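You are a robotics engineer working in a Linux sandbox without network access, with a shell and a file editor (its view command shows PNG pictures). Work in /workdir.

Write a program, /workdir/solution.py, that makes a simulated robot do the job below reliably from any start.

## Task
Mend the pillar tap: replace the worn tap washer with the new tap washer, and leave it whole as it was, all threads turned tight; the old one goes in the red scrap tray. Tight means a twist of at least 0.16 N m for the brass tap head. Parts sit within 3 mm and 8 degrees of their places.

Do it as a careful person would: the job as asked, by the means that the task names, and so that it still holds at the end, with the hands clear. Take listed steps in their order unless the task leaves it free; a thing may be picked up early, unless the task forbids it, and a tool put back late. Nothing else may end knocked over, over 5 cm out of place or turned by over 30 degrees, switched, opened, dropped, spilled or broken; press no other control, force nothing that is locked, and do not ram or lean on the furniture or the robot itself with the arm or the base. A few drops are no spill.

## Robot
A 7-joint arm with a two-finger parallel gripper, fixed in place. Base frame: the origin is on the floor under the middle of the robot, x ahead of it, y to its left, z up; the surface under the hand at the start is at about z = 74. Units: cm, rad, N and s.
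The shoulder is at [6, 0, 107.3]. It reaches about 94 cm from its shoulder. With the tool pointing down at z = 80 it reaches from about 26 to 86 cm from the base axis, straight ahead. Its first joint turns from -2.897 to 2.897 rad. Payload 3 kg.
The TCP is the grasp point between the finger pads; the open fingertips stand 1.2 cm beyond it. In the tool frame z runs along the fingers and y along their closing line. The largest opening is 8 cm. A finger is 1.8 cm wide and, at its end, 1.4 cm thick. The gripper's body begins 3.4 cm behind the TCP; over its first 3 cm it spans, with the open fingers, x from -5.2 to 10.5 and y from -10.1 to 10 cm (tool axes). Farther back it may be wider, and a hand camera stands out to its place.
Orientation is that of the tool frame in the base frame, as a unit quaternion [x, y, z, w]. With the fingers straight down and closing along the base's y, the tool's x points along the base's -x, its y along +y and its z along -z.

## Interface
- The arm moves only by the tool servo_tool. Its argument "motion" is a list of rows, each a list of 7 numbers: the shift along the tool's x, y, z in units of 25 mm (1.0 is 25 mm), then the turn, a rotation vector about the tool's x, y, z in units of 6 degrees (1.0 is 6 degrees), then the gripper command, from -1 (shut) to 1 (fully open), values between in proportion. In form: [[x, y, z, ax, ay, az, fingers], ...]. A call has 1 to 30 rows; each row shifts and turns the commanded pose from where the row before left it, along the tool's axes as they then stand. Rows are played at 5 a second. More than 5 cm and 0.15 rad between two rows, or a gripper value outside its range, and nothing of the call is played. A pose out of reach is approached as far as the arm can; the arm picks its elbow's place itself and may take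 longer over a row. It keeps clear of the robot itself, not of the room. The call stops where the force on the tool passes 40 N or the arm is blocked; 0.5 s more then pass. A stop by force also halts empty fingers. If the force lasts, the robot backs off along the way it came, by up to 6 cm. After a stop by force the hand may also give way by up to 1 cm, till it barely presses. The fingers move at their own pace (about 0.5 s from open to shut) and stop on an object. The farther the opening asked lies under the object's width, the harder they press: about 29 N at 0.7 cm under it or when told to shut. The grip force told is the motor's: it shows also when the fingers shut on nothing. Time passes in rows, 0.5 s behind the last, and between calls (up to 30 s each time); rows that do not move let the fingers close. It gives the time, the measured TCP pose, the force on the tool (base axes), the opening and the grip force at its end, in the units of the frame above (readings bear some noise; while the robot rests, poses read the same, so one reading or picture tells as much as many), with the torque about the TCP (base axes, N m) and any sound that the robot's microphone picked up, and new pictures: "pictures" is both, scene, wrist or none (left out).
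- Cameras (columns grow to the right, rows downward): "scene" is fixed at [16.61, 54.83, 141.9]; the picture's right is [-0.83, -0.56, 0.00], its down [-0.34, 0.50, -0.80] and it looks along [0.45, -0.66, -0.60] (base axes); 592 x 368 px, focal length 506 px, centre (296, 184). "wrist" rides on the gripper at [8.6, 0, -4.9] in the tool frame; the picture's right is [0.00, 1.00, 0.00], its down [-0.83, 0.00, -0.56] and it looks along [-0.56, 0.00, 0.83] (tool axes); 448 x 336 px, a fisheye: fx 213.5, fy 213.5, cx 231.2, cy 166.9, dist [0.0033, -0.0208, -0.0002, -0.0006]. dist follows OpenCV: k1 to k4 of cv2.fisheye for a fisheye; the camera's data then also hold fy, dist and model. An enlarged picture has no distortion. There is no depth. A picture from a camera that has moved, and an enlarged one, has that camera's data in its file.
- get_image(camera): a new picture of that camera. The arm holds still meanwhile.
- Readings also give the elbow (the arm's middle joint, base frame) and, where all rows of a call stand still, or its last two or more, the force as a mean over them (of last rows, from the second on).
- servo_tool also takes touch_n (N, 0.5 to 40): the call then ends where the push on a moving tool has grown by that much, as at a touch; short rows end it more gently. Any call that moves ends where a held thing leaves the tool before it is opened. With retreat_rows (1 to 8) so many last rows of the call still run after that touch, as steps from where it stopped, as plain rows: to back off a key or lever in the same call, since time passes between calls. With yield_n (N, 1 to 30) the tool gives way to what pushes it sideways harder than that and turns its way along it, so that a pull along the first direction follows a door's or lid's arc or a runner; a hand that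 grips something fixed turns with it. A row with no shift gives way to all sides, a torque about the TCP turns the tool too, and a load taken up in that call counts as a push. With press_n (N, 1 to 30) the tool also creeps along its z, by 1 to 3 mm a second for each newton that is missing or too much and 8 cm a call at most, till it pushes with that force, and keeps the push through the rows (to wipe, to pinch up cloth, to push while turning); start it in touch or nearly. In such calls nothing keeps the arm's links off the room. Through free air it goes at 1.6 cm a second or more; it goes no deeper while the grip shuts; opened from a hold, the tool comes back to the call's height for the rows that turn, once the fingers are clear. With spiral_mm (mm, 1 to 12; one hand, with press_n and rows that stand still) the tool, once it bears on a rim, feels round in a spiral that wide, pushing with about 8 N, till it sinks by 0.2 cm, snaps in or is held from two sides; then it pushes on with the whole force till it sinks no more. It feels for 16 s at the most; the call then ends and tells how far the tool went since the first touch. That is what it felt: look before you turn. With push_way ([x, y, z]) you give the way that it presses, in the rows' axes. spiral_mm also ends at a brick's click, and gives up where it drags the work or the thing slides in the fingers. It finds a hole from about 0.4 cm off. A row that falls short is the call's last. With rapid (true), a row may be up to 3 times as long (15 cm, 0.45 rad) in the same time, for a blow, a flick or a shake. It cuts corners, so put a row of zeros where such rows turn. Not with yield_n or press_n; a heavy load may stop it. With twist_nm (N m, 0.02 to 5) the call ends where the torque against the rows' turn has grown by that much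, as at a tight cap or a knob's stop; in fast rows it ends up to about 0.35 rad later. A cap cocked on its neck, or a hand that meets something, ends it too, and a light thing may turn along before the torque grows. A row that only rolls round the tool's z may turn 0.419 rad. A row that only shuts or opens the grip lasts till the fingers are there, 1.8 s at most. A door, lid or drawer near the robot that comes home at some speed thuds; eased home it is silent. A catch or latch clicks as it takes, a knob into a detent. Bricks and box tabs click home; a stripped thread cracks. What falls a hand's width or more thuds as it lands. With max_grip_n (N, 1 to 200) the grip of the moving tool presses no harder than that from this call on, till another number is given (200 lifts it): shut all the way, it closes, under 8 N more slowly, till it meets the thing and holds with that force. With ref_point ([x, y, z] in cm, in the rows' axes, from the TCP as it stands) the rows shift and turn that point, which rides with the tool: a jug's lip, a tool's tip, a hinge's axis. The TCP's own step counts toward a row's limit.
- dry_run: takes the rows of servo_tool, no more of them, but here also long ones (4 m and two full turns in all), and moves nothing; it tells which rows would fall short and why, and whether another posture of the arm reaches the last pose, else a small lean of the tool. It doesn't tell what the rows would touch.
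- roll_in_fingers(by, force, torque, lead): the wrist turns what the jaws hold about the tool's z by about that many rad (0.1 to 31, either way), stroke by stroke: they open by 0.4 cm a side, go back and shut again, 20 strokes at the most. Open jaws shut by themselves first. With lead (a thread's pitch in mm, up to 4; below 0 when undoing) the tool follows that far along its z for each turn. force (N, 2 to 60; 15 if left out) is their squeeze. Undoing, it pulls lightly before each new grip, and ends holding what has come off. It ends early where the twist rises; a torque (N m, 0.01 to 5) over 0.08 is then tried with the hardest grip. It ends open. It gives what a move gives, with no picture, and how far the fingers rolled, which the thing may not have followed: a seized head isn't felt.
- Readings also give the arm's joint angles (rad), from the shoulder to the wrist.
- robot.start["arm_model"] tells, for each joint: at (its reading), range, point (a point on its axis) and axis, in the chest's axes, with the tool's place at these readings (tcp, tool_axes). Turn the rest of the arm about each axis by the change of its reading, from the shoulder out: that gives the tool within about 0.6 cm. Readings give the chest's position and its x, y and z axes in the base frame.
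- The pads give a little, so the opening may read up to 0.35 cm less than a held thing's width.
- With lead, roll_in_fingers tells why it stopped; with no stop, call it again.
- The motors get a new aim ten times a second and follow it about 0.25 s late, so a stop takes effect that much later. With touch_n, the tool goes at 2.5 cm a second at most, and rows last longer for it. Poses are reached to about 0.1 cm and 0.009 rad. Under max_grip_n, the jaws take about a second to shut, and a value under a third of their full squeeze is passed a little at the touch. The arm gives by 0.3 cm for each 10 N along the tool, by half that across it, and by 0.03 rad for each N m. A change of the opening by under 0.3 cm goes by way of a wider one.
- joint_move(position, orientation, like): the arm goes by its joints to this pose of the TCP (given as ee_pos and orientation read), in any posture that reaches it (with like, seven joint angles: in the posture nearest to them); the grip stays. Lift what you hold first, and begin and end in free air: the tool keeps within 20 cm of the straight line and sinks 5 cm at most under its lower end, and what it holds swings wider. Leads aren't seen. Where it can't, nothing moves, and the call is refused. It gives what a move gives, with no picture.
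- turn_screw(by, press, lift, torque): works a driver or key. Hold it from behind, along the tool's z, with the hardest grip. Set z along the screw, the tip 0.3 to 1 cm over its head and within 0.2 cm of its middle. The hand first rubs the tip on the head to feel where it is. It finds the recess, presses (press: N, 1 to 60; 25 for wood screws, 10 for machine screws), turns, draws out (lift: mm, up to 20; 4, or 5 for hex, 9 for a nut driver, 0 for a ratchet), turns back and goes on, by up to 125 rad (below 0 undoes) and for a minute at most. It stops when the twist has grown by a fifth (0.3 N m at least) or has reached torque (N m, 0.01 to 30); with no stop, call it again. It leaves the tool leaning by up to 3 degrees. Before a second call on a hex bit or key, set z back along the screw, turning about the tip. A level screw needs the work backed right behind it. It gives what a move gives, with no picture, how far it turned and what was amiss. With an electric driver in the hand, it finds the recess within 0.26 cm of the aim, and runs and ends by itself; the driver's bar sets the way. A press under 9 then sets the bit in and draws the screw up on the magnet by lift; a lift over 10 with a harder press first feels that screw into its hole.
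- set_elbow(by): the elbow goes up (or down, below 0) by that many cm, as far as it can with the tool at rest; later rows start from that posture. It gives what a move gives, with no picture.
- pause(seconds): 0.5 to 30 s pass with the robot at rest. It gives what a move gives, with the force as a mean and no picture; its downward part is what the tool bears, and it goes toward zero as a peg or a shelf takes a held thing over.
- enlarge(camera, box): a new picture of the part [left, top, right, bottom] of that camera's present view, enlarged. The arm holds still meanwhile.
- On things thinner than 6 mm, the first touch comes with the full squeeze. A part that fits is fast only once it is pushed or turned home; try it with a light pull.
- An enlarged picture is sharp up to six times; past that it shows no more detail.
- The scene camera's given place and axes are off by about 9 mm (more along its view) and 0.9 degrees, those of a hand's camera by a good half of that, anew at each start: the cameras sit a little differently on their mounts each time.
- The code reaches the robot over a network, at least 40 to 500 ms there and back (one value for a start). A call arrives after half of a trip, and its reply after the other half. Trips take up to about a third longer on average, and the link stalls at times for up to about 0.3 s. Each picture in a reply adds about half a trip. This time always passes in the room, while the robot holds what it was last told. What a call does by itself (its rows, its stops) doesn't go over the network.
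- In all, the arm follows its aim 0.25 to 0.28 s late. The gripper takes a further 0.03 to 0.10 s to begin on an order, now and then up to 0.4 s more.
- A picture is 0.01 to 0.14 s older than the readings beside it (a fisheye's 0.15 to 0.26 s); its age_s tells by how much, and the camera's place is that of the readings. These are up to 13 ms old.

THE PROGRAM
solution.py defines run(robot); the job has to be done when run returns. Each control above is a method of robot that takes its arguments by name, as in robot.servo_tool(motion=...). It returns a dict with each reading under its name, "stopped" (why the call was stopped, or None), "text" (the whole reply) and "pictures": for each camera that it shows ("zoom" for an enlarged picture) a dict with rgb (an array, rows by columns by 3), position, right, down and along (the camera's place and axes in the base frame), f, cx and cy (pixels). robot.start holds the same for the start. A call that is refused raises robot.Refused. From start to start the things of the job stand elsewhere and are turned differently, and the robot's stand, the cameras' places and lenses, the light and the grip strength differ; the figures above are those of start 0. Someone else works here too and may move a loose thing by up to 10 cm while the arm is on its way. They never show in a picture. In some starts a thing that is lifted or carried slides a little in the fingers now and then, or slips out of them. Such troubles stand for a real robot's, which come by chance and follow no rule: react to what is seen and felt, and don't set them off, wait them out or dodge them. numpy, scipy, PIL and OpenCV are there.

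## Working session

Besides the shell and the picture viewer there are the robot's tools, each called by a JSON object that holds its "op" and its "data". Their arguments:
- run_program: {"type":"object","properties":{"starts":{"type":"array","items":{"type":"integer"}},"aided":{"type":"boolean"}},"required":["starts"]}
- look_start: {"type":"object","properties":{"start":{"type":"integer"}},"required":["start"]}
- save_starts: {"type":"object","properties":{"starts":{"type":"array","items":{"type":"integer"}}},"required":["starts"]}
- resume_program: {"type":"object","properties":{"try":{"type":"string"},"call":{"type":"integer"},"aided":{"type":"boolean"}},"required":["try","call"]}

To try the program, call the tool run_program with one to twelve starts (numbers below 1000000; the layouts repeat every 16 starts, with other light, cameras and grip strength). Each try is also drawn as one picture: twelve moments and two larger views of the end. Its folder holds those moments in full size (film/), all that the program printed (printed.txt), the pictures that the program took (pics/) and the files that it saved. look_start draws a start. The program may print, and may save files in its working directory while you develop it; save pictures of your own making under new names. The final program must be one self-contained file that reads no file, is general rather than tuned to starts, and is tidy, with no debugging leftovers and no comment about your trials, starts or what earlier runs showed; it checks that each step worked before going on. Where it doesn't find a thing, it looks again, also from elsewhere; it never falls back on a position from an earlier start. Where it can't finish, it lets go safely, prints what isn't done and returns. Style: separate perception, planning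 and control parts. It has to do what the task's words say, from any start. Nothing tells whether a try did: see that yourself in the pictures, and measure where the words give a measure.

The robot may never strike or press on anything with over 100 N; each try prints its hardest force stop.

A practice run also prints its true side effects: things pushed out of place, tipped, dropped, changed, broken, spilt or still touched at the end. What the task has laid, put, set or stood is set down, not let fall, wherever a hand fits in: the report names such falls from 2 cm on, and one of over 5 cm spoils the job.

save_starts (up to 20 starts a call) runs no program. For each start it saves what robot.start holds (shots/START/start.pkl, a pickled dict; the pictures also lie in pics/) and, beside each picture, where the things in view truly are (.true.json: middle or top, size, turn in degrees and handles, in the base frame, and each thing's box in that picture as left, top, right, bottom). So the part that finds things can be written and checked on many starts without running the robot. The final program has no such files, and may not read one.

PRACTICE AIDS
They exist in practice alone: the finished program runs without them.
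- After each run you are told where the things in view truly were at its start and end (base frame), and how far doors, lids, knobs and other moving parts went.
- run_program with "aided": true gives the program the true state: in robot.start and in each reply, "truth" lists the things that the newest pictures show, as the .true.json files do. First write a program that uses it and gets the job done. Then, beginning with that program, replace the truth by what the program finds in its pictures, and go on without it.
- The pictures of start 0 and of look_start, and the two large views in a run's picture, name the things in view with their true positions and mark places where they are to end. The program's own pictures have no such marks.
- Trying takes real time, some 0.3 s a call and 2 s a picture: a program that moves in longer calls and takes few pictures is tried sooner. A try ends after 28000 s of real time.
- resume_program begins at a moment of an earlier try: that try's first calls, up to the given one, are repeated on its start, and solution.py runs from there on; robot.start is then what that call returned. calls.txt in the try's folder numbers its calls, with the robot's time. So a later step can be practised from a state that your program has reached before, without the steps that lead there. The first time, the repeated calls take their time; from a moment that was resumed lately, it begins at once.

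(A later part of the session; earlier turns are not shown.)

```bash
cd /workdir && ls && ls dev dev/src && wc -l dev/src/* && cat build.sh
```

```text
build.sh
c.sh
dev
f.sh
l.sh
mont.py
pics
runs
seq.sh
shots
show.sh
solution.py
start0
tmp
dev:
aid1.py
cases.py
e1.py
e10.py
e11.py
e2.py
e3.py
e4.py
e5.py
e6.py
e7.py
e8.py
e9.py
ed.py
hdr.py
head.py
lib0.py
mc.py
mc2.py
mc3.py
mshots.py
off.py
slips.py
sol_034.py
sol_040.py
src
src_032
src_033
src_034
src_040
src_041
src_v1
t_cap.py
t_map.py
t_yaw.py
tail.py
x_drop.py
x_drop2.py
x_fetch.py
x_flip.py
x_reach.py
x_tilt.py

dev/src:
1_geometry.py
2_perception.py
3_planning.py
4_control.py
5_job.py
  264 dev/src/1_geometry.py
  443 dev/src/2_perception.py
  351 dev/src/3_planning.py
  150 dev/src/4_control.py
  542 dev/src/5_job.py
 1750 total
#!/bin/bash
# build.sh            final file;   build.sh dev [EXTRA.py|-] [RUN CALL]   with logging, an experiment and a saved state
cd /workdir; cat dev/src/[1-5]_*.py > solution.py
if [ "$1" = dev ]; then
  cat dev/tail.py >> solution.py
  [ -n "$2" ] && [ "$2" != - ] && cat $2 >> solution.py
  [ -n "$3" ] && python - "$3" "$4" >> solution.py <<'P'
import sys,pickle,base64
s=[p for p in pickle.load(open(f'runs/{sys.argv[1]}/points.pkl','rb')) if p['call']==int(sys.argv[2])][-1]
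print('STATE =',repr(base64.b64encode(pickle.dumps(s)).decode()))
P
fi
python -c "import solution" ; rm -f log.txt; rm -rf __pycache__
```

```bash
cd /workdir && cat dev/src/1_geometry.py dev/src/2_*.py
```

```text
"""Mends the pillar tap.

Handle off, head out, worn washer into the scrap tray, new washer in, head screwed
tight, handle on. The file has five parts: geometry, perception, planning, control
and the job. Units are cm, rad, N and N m; places are in the base frame.
"""
import functools
import itertools
from dataclasses import dataclass

import cv2
import numpy as np
from scipy.optimize import least_squares
from scipy.spatial.transform import Rotation

# ======================================================================== geometry

DEG = np.pi / 180
UP = np.array([0.0, 0.0, 1.0])
FINGERS_DOWN = np.diag([-1.0, 1.0, -1.0])
WRIST_RANGE = (-105 * DEG, 195 * DEG)   # the tool's yaw, from the line of the arm


def rotation(vector):
    return Rotation.from_rotvec(vector).as_matrix()


def heading(angle):
    return np.array([np.cos(angle), np.sin(angle), 0.0])


def bearing(vector):
    return np.arctan2(vector[1], vector[0])


def wrapped(angle, period=2 * np.pi):
    return (angle + period / 2) % period - period / 2


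def at_height(point, z):
    return np.array([point[0], point[1], z])


def gap(a, b):
    """Level distance between points."""
    return np.linalg.norm((np.asarray(a) - b)[..., :2], axis=-1)


def ring(radius, z=0.0, corners=24):
    angles = np.arange(corners) * 2 * np.pi / corners
    return np.c_[radius * np.cos(angles), radius * np.sin(angles), np.full(corners, z)]


def lathe(*profile, corners=24):
    """The corners of a convex solid turned round z, from (radius, height) pairs."""
    return np.vstack([ring(radius, z, corners) for radius, z in profile])


def lattice(*ranges):
    return np.stack(np.meshgrid(*ranges, indexing="ij"), -1).reshape(-1, len(ranges))


def best_first(options):
    """The options of some (score, option) pairs."""
    return [option for _, option in sorted(options, key=lambda pair: -pair[0])]


class Pose:
    """A frame: its position, and its axes as columns."""

    def __init__(self, position, axes=np.eye(3)):
        self.position = np.array(position, float)
        self.axes = np.array(axes, float)

    def __matmul__(self, other):
        return Pose(self.place(other.position), self.axes @ other.axes)

    def place(self, points):
        return np.asarray(points) @ self.axes.T + self.position

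    def local(self, points):
        return (np.asarray(points) - self.position) @ self.axes

    def inverse(self):
        return Pose(-self.position @ self.axes, self.axes.T)

    def shifted(self, by):
        return Pose(self.position + by, self.axes)

    def lifted_to(self, z):
        return Pose(at_height(self.position, z), self.axes)

    def turned(self, vector, about=None):
        about = self.position if about is None else about
        turn = rotation(vector)
        return Pose(about + turn @ (self.position - about), turn @ self.axes)

    @property
    def z(self):
        return self.position[2]

    @property
    def yaw(self):
        return bearing(self.axes[:, 0])

    @property
    def tilt(self):
        return np.arccos(np.clip(self.axes[2, 2], -1, 1))


def standing(position, yaw=0.0):
    return Pose(position, rotation(yaw * UP))


def tool_pose(position, yaw, pitch=0.0, roll=0.0):
    """Fingers down, the camera looking along yaw; a positive pitch raises the camera."""
    return Pose(position, Rotation.from_euler("ZYX", [yaw, pitch, roll]).as_matrix() @ FINGERS_DOWN)


def tool_angles(pose):
    """Yaw, pitch and roll of a tool pose, the yaw counted the way the wrist turns."""
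    yaw, pitch, roll = Rotation.from_matrix(pose.axes @ FINGERS_DOWN).as_euler("ZYX")
    middle = bearing(pose.position) + np.mean(WRIST_RANGE)
    return np.array([middle + wrapped(yaw - middle), pitch, roll])


def between(start, goal, pace, turn):
    """Tool poses from start (left out) to goal, at most pace and turn apart."""
    first, last = tool_angles(start), tool_angles(goal)
    shift = goal.position - start.position
    count = int(max(1, np.ceil(np.linalg.norm(shift) / pace), np.ceil(np.linalg.norm(last - first) / turn)))
    return [tool_pose(start.position + share * shift, *(first + share * (last - first)))
            for share in np.arange(1, count + 1) / count]


def alike(one, other):
    """Whether two poses are nearly the same."""
    probes = 3 * np.eye(3)
    return np.abs(one.place(probes) - other.place(probes)).max() < 0.25


def solid(box):
    """The corners of a box that is given by its low and its high corner."""
    return lattice(*np.transpose(box))


@dataclass(frozen=True, eq=False)
class Rod:
    """A round piece of a part that the pads can pinch from any side."""
    points: np.ndarray   # places for the pads on its axis
    width: float


@dataclass(frozen=True, eq=False)
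class Part:
    """A part of the tap. Its frame is at its foot, with z up its axis and y across its proper grip."""
    name: str
    pieces: tuple        # convex pieces, by their corners
    looks: dict          # colour: the pieces that show in it
    height: float
    seat: float          # height of its foot over the table, in the whole tap
    grip_height: float
    grip_width: float
    squeeze: float
    rods: tuple
    symmetry: float      # the turn after which it is the same again
    fallen: tuple        # the tilts at which it can lie, the usual one first
    steady: float        # let go at less than this tilt, it comes to stand upright
    balance: float       # height of its centre of mass
    sole: tuple = ()     # pieces of another colour, which hide the rest from below
    upended: dict = None  # its looks when upside down, if they differ

    @property
    def colour(self):
        return next(iter(self.looks))

    @property
    def points(self):
        return np.vstack(self.pieces)

    @property
    def skin(self):
        """Its corners, and points between them."""
        return np.vstack([piece + share * (np.roll(piece, len(piece) // 2, axis=0) - piece)
                          for piece in self.pieces for share in (0, 0.15, 0.3, 0.5)])

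    @property
    def middle(self):
        return 0.5 * self.height * UP

    @property
    def size(self):
        return np.linalg.norm(self.points - self.middle, axis=1).max()

    def showing(self, colour, pose):
        return (self.upended if self.upended and pose.tilt > np.pi / 2 else self.looks)[colour]

    def heights(self, pose):
        return pose.place(self.points)[:, 2]


def washer(name, colour):
    rubber = lathe((1.11, 0), (1.11, 0.3))
    metal = (lathe((1.155, 0.3), (1.155, 0.6)), lathe((0.41, 0.6), (0.41, 3.28), (0.29, 3.4)))
    return Part(name, (rubber, *metal), {colour: metal}, height=3.4, seat=7.2,
                grip_height=3.3, grip_width=0.8, squeeze=20, rods=(Rod(np.outer([2.0, 2.4, 2.8], UP), 0.8),),
                symmetry=15 * DEG, fallen=(105 * DEG,), steady=32 * DEG, balance=1.0, sole=(rubber,))


def tap_head():
    pieces = (lathe((1.2, 0), (1.2, 0.7)), lathe((1.89, 0.7), (1.89, 1.1)),
              lathe((1.74, 1.1), (1.74, 2.72), corners=6), lathe((1.09, 2.72), (1.09, 4.03), (0.81, 4.35)),
              lathe((0.42, 4.35), (0.42, 6.08), (0.3, 6.2)))
    gland = Rod(np.outer([3.75, 4.05, 4.35, 4.65], UP), 2.15)
    return Part("tap head", pieces, {"brass": pieces}, height=6.2, seat=8.0,
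                grip_height=3.15, grip_width=2.98, squeeze=60, rods=(gland,),
                symmetry=60 * DEG, fallen=(103 * DEG, 45 * DEG), steady=20 * DEG, balance=2.2)


def cross_handle():
    def cross(hub, radius, level, reach):
        arm = lathe((radius - 0.11, -reach), (radius, 0.12 - reach), (radius, reach - 0.12), (radius - 0.11, reach),
                    corners=12)[:, [2, 0, 1]]
        return (lathe(*hub), *(standing(level * UP, yaw * DEG).place(arm) for yaw in (45, 135)))

    # Whichever half of the chrome faces down mirrors the table, so less of it shows than there is.
    crown, cap = [(0.97, 1.69), (0.76, 1.9)], (lathe((CAP_RADIUS, 1.85), (CAP_RADIUS, 1.92)),)
    looks = {"chrome": cross([(0.97, 0.9), *crown], 0.35, 1.33, 2.72), "blue": cap}
    upended = {"chrome": cross([(0.85, 0), (0.97, 0.15), (0.97, 0.6)], 0.35, 0.87, 2.72), "blue": cap}
    arms = tuple(Rod(np.outer([2.1, 2.45, 2.8], heading(yaw * DEG)) + ARM_LEVEL * UP, 0.9)
                 for yaw in (45, 135, 225, 315))
    return Part("handle", cross([(0.97, 0), *crown], 0.45, ARM_LEVEL, 2.8), looks, height=1.9, seat=13.2,
                grip_height=1.6, grip_width=2.98, squeeze=22, rods=arms,
                symmetry=90 * DEG, fallen=(180 * DEG,), steady=80 * DEG, balance=1.0, upended=upended)


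CAP_RADIUS, ARM_LEVEL = 0.68, 1.1
WORN = washer("worn washer", "verdigris")
NEW = washer("new washer", "brass")
HEAD = tap_head()
HANDLE = cross_handle()

TABLE_GUESS = 74.0                       # only until the tap has been measured
CAP_TOP = HANDLE.seat + HANDLE.height    # heights over the table
RIM_TOP = 8.9
BOARD_TOP = 1.8
TRAY_FLOOR = 0.4
BOARD_ALONG, BOARD_ACROSS = (-5.5, 9.5), 4.5   # the tap's board, from its axis, along the spout
TAP_BODY = (lathe((2.4, BOARD_TOP), (2.4, 2.3), (1.5, 3.0)), lathe((1.5, 3.0), (2.1, 4.5), (2.1, RIM_TOP)),
            lattice([2.0, 5.0, 9.3], [-0.9, 0.9], [6.0, 9.7]))
TRAY_SIZE = np.array([10.0, 8.0, 1.8])
THREAD_PITCH = 0.18

# The hand's body, rear block, camera and wrist, as boxes in the tool's frame.
HAND = np.array([[[-3.2, -10.2, -11.0], [3.2, 10.2, -3.4]], [[-5.2, -3.0, -11.0], [-3.2, 3.0, -4.4]],
                 [[3.2, -2.3, -11.0], [8.6, 2.3, -4.3]], [[8.6, -2.3, -11.0], [10.7, 2.3, -5.8]],
                 [[-5.5, -5.5, -16.0], [5.5, 5.5, -11.0]], [[-8.0, -8.0, -28.0], [8.0, 8.0, -16.0]]])


def finger_boxes(widest, narrowest=None):
    """The fingers at one opening, or the room that they sweep between two."""
    inner, outer = (widest if narrowest is None else narrowest) / 2, widest / 2
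    boxes = np.array([[[-0.9, inner, -1.2], [0.9, outer + 1.4, 1.2]], [[-1.1, inner, -3.4], [1.1, outer + 2.6, -1.2]]])
    return np.vstack([boxes, np.sort(boxes * [1, -1, 1], axis=1)])


# ====================================================================== perception

# Colours are told by log(red / green) and log(blue / green), taken from those of the
# table, which removes the brightness and the camera's colour cast.
COLOURS = {
    "table": lambda r, b: np.hypot(r, b) < 0.045,
    "brass": lambda r, b: (b < -0.2) & (r > 0.05) & (r < -1.1 * b),
    "verdigris": lambda r, b: (r < -0.1) & (b < 0.04) | (r < 0.1) & (abs(b + 0.12) < 0.06),
    "wood": lambda r, b: (r > 0.2) & (r < 0.46) & (b > -0.17) & (b < 0.05),
    "red": lambda r, b: (r > 0.48) & (b > -0.2),
    "blue": lambda r, b: (b - r > 0.33) & (b > 0.2),
    "chrome": lambda r, b: (r + b > 0.09) & (r < 0.2) & (b > 0),
}


def hues(rgb):
    logs = np.log(cv2.GaussianBlur(np.asarray(rgb, np.float32), (0, 0), 0.8) + 3)
    return logs[..., [0, 2]] - logs[..., [1]]


def table_hue(rgb):
    """The greenest of the hues that cover much of a picture."""
    hue = hues(rgb)[np.asarray(rgb)[..., 1] > 35]
    counts, edges, _ = np.histogram2d(*hue.T, bins=50, range=[[-0.6, 0.4]] * 2)
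    counts = cv2.boxFilter(counts, -1, (3, 3), normalize=False)
    peaks = (counts == cv2.dilate(counts, np.ones((5, 5)))) & (counts >= min(counts.max(), 0.04 * len(hue)))
    peak = min((edges[index] + 0.01 for index in np.argwhere(peaks)), key=sum)
    return np.median(hue[np.linalg.norm(hue - peak, axis=1) < 0.04], axis=0)


class Camera:
    """A lens at a pose; the frame's axes are the picture's right, its down and the view."""

    def __init__(self, picture, pose):
        self.pose = pose
        self.focal = picture["f"]
        self.centre = np.array([picture["cx"], picture["cy"]])
        self.fisheye = picture.get("dist")

    def bent(self, angle):
        return angle * (1 + sum(k * angle ** (2 * i + 2) for i, k in enumerate(self.fisheye)))

    def project(self, points):
        local = self.pose.local(points)
        if self.fisheye is None:
            return self.centre + self.focal * local[..., :2] / np.maximum(local[..., 2:], 1e-3)
        off = np.maximum(np.linalg.norm(local[..., :2], axis=-1, keepdims=True), 1e-9)
        angle = np.minimum(np.arctan2(off, local[..., 2:]), 1.5)
        return self.centre + self.focal * self.bent(angle) * local[..., :2] / off

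    def rays(self, pixels):
        flat = (np.asarray(pixels, float) - self.centre) / self.focal
        off = np.maximum(np.linalg.norm(flat, axis=-1, keepdims=True), 1e-9)
        if self.fisheye is None:
            angle = np.arctan(off)
        else:
            angles = np.linspace(0, 1.5, 300)
            angle = np.interp(off, self.bent(angles), angles)
        return np.concatenate([flat / off * np.sin(angle), np.cos(angle)], -1) @ self.pose.axes.T

    def on_level(self, pixels, z):
        rays = self.rays(pixels)
        return self.pose.position + rays * (z - self.pose.z) / np.minimum(rays[..., 2:], -0.02)

    def scale(self, point):
        """Pixels for each cm at a point."""
        return self.focal / np.linalg.norm(point - self.pose.position, axis=-1)


def told_pose(picture):
    return Pose(picture["position"], np.array([picture["right"], picture["down"], picture["along"]]).T)


class View(Camera):
    """A picture with its camera."""

    def __init__(self, picture, table, mount):
        self.told = told_pose(picture)
        super().__init__(picture, self.told @ mount)
        self.hue = hues(picture["rgb"]) - table
        self.lit = np.asarray(picture["rgb"]).max(axis=2) > 22
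        self.shade = np.log(cv2.GaussianBlur(np.asarray(picture["rgb"], np.float32).mean(2), (0, 0), 1.0) + 20)
        self.glare = np.asarray(picture["rgb"])[..., :2].min(axis=2) > 205
        self.hand = np.zeros_like(self.lit)

    def mark_hand(self, tool, opening):
        palm = [lattice([-3.2, 3.2], [side, side + 2], [-3.4, -6.0]) for side in range(-10, 10, 2)]
        self.hand = self.draw([*palm, *map(solid, finger_boxes(opening))], tool)

    def heeded(self, blind):
        """The pixels that show neither the hand nor these pieces."""
        return ~grown(self.hand | self.draw(blind, Pose([0, 0, 0])), 2)

    def remount(self, mount):
        self.pose = self.told @ mount

    def mask(self, colour):
        red, blue = np.moveaxis(self.hue, -1, 0)
        mask = COLOURS[colour](red, blue) & self.lit
        return mask | self.glare & (blue < -0.07) if colour == "brass" else mask     # glare bleaches brass

    def marked(self, mask, points, outside=False):
        """For each point, whether a mask of this picture is set there."""
        column, row = np.round(self.project(points)).astype(int).T
        height, width = mask.shape
        inside = (column >= 0) & (column < width) & (row >= 0) & (row < height)
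        return np.where(inside, mask[row.clip(0, height - 1), column.clip(0, width - 1)], outside)

    def shows(self, colour, points):
        return self.marked(self.mask(colour), points)

    def blobs(self, colour, least=4):
        """Middle and area in pixels of each patch of a colour."""
< truncated lines 380-433 >
...he brass head under it."""
    found = []
    for pair in itertools.combinations(views, 2):
        for blobs in itertools.product(*(view.blobs("blue", 8) for view in pair)):
            cap, miss = crossing(pair, [pixel for pixel, _ in blobs])
            head = cap + ring(1.2, HEAD.seat + 1.5 - CAP_TOP)
            if miss < 1.5 and all(0.4 < area / view.scale(cap) ** 2 < 2.4 and view.shows("brass", head).mean() > 0.25
                                  for view, (_, area) in zip(pair, blobs)):
                found.append(cap)
    if not found:
        return None
    return max(found, key=lambda cap: sum(np.linalg.norm(cap - other) < 2 for other in found))


def cap_pixel(view, cap):
    """Where a close view shows the middle of the cap, or None if it doesn't show all of it."""
    contours, _ = cv2.findContours(view.mask("blue").astype(np.uint8), cv2.RETR_EXTERNAL, cv2.CHAIN_APPROX_NONE)
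    for contour in sorted(contours, key=len, reverse=True):
        if len(contour) < 40:
            break
        rim = view.on_level(contour[:, 0], cap[2])[:, :2]
        middle = np.linalg.lstsq(np.c_[2 * rim, np.ones(len(rim))], (rim ** 2).sum(1), rcond=None)[0][:2]
        radii = np.linalg.norm(rim - middle, axis=1)
        if abs(radii.mean() - CAP_RADIUS) < 0.22 and radii.std() < 0.035:
            return view.project(at_height(middle, cap[2]))
    return None


def calibrate(sightings, cap):
    """The hand camera's mount, the cap's place and the misfit in cm, from (view, cap pixel) pairs."""
    def mount(x):
        return Pose(x[:3], rotation(x[3:6]))

    def misses(x):
        seen = [(view.told @ mount(x)).local(x[6:]) for view, _ in sightings]
        return np.concatenate([point[:2] - point[2] * (pixel - view.centre) / view.focal
                               for point, (view, pixel) in zip(seen, sightings)])

    best = least_squares(lambda x: np.r_[misses(x) / 0.02, x[:3] / 0.6, x[3:6] / 0.01, (x[6:] - cap) / 1.5],
                         np.r_[np.zeros(6), cap], x_scale=[1, 1, 1, 0.05, 0.05, 0.05, 1, 1, 1]).x
    return mount(best), best[6:], np.abs(misses(best)).max()


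def find_spout(views, foot):
    """The way that the spout points, which is the way that the board reaches from the tap."""
    board = lattice(np.arange(BOARD_ALONG[0] + 0.3, BOARD_ALONG[1], 0.6),
                    np.arange(0.3 - BOARD_ACROSS, BOARD_ACROSS, 0.6), [BOARD_TOP])
    angles = np.arange(0, 360, 2) * DEG
    points = np.vstack([standing(foot, angle).place(board) for angle in angles])
    votes = sum(view.shows("wood", points).astype(int) - view.shows("table", points) for view in views)
    return angles[votes.reshape(len(angles), -1).sum(1).argmax()]


def find_tray(view, table):
    """The scrap tray's pose on the table, or None if the view doesn't show all of it."""
    contours, _ = cv2.findContours(view.mask("red").astype(np.uint8), cv2.RETR_EXTERNAL, cv2.CHAIN_APPROX_NONE)
    for contour in sorted(contours, key=len, reverse=True)[:4]:
        rim = view.on_level(contour[:, 0], table + 0.8 * TRAY_SIZE[2])[:, :2]
        middle, sides, angle = cv2.minAreaRect(rim.astype(np.float32))
        if np.abs(sorted(sides, reverse=True) - TRAY_SIZE[:2]).max() < 1.3:
            return standing(at_height(middle, table), (angle + 90 * (sides[0] < sides[1])) * DEG)
    return None


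def bare_table(views, points):
    """For each point on the table, whether any view shows it bare."""
    return np.any([view.shows("table", points) for view in views], axis=0)


# ---- the parts

FAIR_MATCH, GOOD_MATCH = 0.68, 0.8
FREE = np.array([0.6, 0.6, 0.6, 0.2, 0.2, 0.3])
COARSE, FINE = (0.4, 0.1, 0.03), (0.08, 0.03)    # the misses, in cm, past which an edge point counts less


class Outlines:
    """What some views show of a part near a place, to which its pose is fitted."""

    def __init__(self, part, views, near, reach, colours=None, blind=()):
        self.part, self.count = part, len(views)
        self.masks, self.edges = [], []
        for view in views:
            heeded = view.heeded(blind)
            sight = np.zeros(view.lit.shape, np.uint8)
            cv2.circle(sight, view.project(near).round().astype(int).tolist(), int(reach * view.scale(near)), 1, -1)
            inner = (sight > 0) & ~grown(~heeded, 2)
            inner[:2] = inner[-2:] = inner[:, :2] = inner[:, -2:] = False
            for colour in colours or part.looks:
                mask = cv2.morphologyEx(view.mask(colour).astype(np.uint8), cv2.MORPH_CLOSE, np.ones((5, 5)))
                mask = cv2.morphologyEx(mask, cv2.MORPH_OPEN, np.ones((3, 3)))
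                contours, _ = cv2.findContours(mask, cv2.RETR_LIST, cv2.CHAIN_APPROX_NONE)
                edge = np.vstack([np.zeros((0, 2), int)] + [c[:, 0] for c in contours if len(c) > 30])
                edge = edge[inner[edge[:, 1], edge[:, 0]]]
                self.masks.append((view, colour, (mask > 0) & heeded, heeded))
                if len(edge):
                    self.edges.append((view, colour, edge[::1 + len(edge) // 200].astype(float)))

    def soles(self, view, pose):
        """The pieces that hide the part's colour from this view."""
        return self.part.sole if pose.local(view.pose.position)[2] < 0 else ()

    def draw(self, view, colour, pose):
        return view.draw(self.part.showing(colour, pose), pose) & ~view.draw(self.soles(view, pose), pose)

    def misses(self, pose):
        """How far each edge point lies outside the part's outline, in cm."""
        misses = [np.zeros(0)]
        for view, colour, edge in self.edges:
            outside = view.outside(self.part.showing(colour, pose), pose, edge)
            hidden = -view.outside(self.soles(view, pose), pose, edge)
            misses.append(np.maximum(outside, hidden) / view.scale(pose.position))
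        return np.concatenate(misses)

    def fit(self, seed, leeway, frame=np.eye(3), softness=COARSE):
        """The best pose near seed; leeway is the doubt about its shift and turn along the frame's axes."""
        middle = seed.place(self.part.middle)

        def pose(x):
            return seed.turned(frame @ (x * leeway)[3:], middle).shifted(frame @ (x * leeway)[:3])

        x = np.zeros(6)
        for soft in softness:
            def costs(x):
                misses = self.misses(pose(x))
                return np.r_[np.sign(misses) * np.sqrt(np.log1p((misses / soft) ** 2)), x]
            x = least_squares(costs, x, max_nfev=15, xtol=1e-3, ftol=1e-3).x
        return pose(x)

    def scan(self, seed):
        """Slides the part level from a seed to where it covers its colours best; the score and that pose."""
        steps = np.arange(-55, 56) * 0.125
        shifts = lattice(steps, steps, [0]).reshape(len(steps), len(steps), 3)
        scores = np.where(gap(shifts, 0) < 3.0, 0.0, -np.inf)
        for view, colour, mask, heeded in self.masks:
            if colour != "blue":
                pixels = view.project(seed.place(self.part.middle) + shifts).astype(np.float32)
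                seen, drawn = (cv2.remap(image.astype(np.float32), pixels, None, cv2.INTER_NEAREST)
                               for image in ((mask - 0.5) * heeded, self.draw(view, colour, seed)))
                pattern = 2 * drawn - grown(drawn > 0, 3)
                pattern /= max(1, np.abs(pattern).sum())
                scores += cv2.filter2D(seen, -1, pattern, borderType=cv2.BORDER_CONSTANT)
        return scores.max(), seed.shifted(shifts.reshape(-1, 3)[scores.argmax()])

    def match(self, pose):
        """How well the part at this pose overlaps its colours, from 0 to 1: the mean over the views."""
        overlaps = np.reshape([self.overlap(pose, *seen) for seen in self.masks], (self.count, -1))
        return overlaps.min(axis=1).mean()

    def overlap(self, pose, view, colour, mask, heeded):
        drawn = self.draw(view, colour, pose) & heeded
        common = (drawn & mask).sum()
        eye = pose.local(view.pose.position)
        cap_shows = "blue" in self.part.looks and eye[2] > 0.3 * np.linalg.norm(eye)
        if colour == "blue" and not cap_shows:
            return 1 - common / max(1, drawn.sum())
        if colour != "blue" and cap_shows:      # the cap vouches for it, whatever grey lies behind
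            return np.sqrt(common / max(1, drawn.sum()))
        either = (drawn | mask & grown(drawn, 0.5 * view.scale(pose.position))).sum()
        sole = view.draw(self.soles(view, pose), pose) & heeded
        if sole.any():                          # it counts half, as any colour but the table's will do
            common, either = common + (sole & ~view.mask("table")).sum() / 2, either + sole.sum() / 2
        return common / max(1, either)


def likely_places(part, view, table, allowed, blind):
    """Allowed places just over the table where the part's colour gathers, the likeliest first."""
    mask = view.mask(part.colour) & view.heeded(blind)
    mask = cv2.morphologyEx(mask.astype(np.uint8), cv2.MORPH_OPEN, np.ones((2, 2)))
    pixels = np.argwhere(mask)[:, ::-1]
    places = view.on_level(pixels, table + 1.1)[allowed(view.on_level(pixels, table))]
    found = []
    while len(places) and len(found) < 8:
        some = places[::1 + len(places) // 300]
        areas = (gap(some[:, None], places) < part.size) @ view.scale(places) ** -2.0
        if areas.max() < 1.5:
            break
        found.append(places[gap(places, some[areas.argmax()]) < part.size + 1].mean(0))
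        places = places[gap(places, found[-1]) > part.size + 1]
    return found


def small_things(view, z, blind):
    """Places on a level at which something no larger than a part stands out from the table."""
    mask = ~view.mask("table") & view.lit & view.heeded(blind)
    mask = cv2.morphologyEx(mask.astype(np.uint8), cv2.MORPH_OPEN, np.ones((3, 3)))
    _, _, stats, middles = cv2.connectedComponentsWithStats(mask)
    places = view.on_level(middles[1:], z)
    scales = view.scale(places)
    return places[(stats[1:, 4] > 1.8 * scales ** 2) & (stats[1:, 2:4].max(1) < 8.5 * scales)]


def resting_poses(part, place):
    """The part over a place, upright and fallen, in all its turns."""
    for tilt in (0, *part.fallen):
        for yaw in np.arange(0, (part.symmetry if abs(np.sin(tilt)) < 0.1 else 2 * np.pi) - 0.01, 15 * DEG):
            axes = rotation(yaw * UP) @ rotation([0, tilt, 0])
            pose = Pose(place - axes @ part.middle, axes)
            yield pose.shifted((place[2] - part.heights(pose).min()) * UP)


def best_fit(outlines, seed):
    """The match and the pose of the better of a fine and a coarse fit."""
    stem_up = outlines.part.sole and seed.tilt < 15 * DEG       # a stem's tip tells little of a tilt
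    leeway = FREE * [1, 1, 1, 0.03, 0.03, 1] if stem_up else FREE
    poses = [outlines.fit(seed, leeway, softness=softness) for softness in (FINE, COARSE)]
    return max(((outlines.match(pose), pose) for pose in poses), key=lambda pair: pair[0])


def track_pose(part, views, expected, blind):
    """The part's pose near the one that is expected, or None."""
    match, pose = best_fit(Outlines(part, views, expected.place(part.middle), part.size + 0.7, blind=blind), expected)
    return pose if match > GOOD_MATCH else None


def search_pose(part, views, places, blind):
    """The pose of a part that rests near one of these places in any way, or None."""
    outlines = Outlines(part, views, places[0] + UP, part.size + 4, blind=blind)
    seeds = best_first([outlines.scan(seed) for place in places for seed in resting_poses(part, place)])
    upright = [seed for seed in seeds[4:] if seed.tilt < DEG]     # in the tap, these are half hidden and score low
    fits = [best_fit(Outlines(part, views, seed.place(part.middle), part.size + 0.7, blind=blind), seed)
            for seed in seeds[:4] + upright[:2]]
    rests = np.array([0, *part.fallen])
    fits = [(match, pose) for match, pose in fits
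            if match > (FAIR_MATCH if abs(pose.tilt - rests).min() < 40 * DEG else GOOD_MATCH)]
    return best_first(fits)[0] if fits else None


def handle_under(views, cap):
    """The pose of the upright handle under a cap, turned so that its arms lie along the chrome's streaks."""
    foot = cap - HANDLE.height * UP
    along, across = np.linspace(1.3, 2.5, 13), np.linspace(-0.7, 0.7, 29)
    patch = lattice(along, across, [ARM_LEVEL])
    yaws = np.arange(0, 90) * DEG
    points = np.array([[standing(foot, yaw + arm * DEG).place(patch) for arm in (45, 135, 225, 315)] for yaw in yaws])
    streaks = np.zeros(len(yaws))
    for view in views:
        pixels = view.project(points).reshape(-1, len(patch), 2).astype(np.float32)
        shades = cv2.remap(view.shade, pixels, None, cv2.INTER_LINEAR, borderMode=cv2.BORDER_REPLICATE)
        steps = np.diff(shades.reshape(len(yaws), 4, len(along), len(across))).clip(-0.1, 0.1)
        streaks += np.abs(steps.mean(2)).sum((1, 2))
    return standing(foot, yaws[streaks.argmax()])


def upright_handle(views, place):
    """The pose of the handle where close views agree on its cap, level over a place; or None."""
    pixels = [cap_pixel(view, place + HANDLE.height * UP) for view in views]
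    if any(pixel is None for pixel in pixels):
        return None
    cap, miss = crossing(views, pixels)
    return handle_under(views, cap) if miss < 0.1 and abs(cap[2] - HANDLE.height - place[2]) < 2.2 else None


def measure_pose(part, views, places, expected, blind):
    """The pose of a part near these places, by the quickest means that tells it; or None."""
    return (part is HANDLE and upright_handle(views, places[0])
            or expected and track_pose(part, views, expected, blind)
            or search_pose(part, views, places, blind))


def estimate_grip(part, view, tool, grip):
    """The pose of a held part in the tool's frame. It can only slide and swing between the pads."""
    expected = tool @ grip
    colour = list(part.looks)[-1]
    outlines = Outlines(part, [view], expected.place(part.middle), part.size + 2, [colour])
    sliding, swinging = np.array([[0.002, 0.002, 0.5, 1e-4, 1e-4, 1e-4], [0.05, 0.01, 0.5, 1e-3, 0.2, 1e-3]])
    seeds = [expected.shifted(-drop * UP) for drop in np.arange(-1.2, 2.6, 0.6)]
    slid = max((outlines.fit(seed, sliding, softness=FINE) for seed in seeds), key=outlines.match)
    if outlines.match(slid) < 0.85 and colour != "blue":      # the cap is too small to show a swing
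        seeds = [slid.turned(swing * tool.axes[:, 1], tool.position) for swing in np.arange(-90, 91, 15) * DEG]
        swung = max((outlines.fit(seed, swinging, tool.axes) for seed in seeds), key=outlines.match)
        swing = Rotation.from_matrix(swung.axes @ slid.axes.T).magnitude()
        if swing > 5 * DEG and outlines.match(swung) > max(GOOD_MATCH, outlines.match(slid) + 0.08):
            return tool.inverse() @ swung
    return tool.inverse() @ slid if outlines.match(slid) > max(FAIR_MATCH, outlines.match(expected) + 0.05) else grip
```

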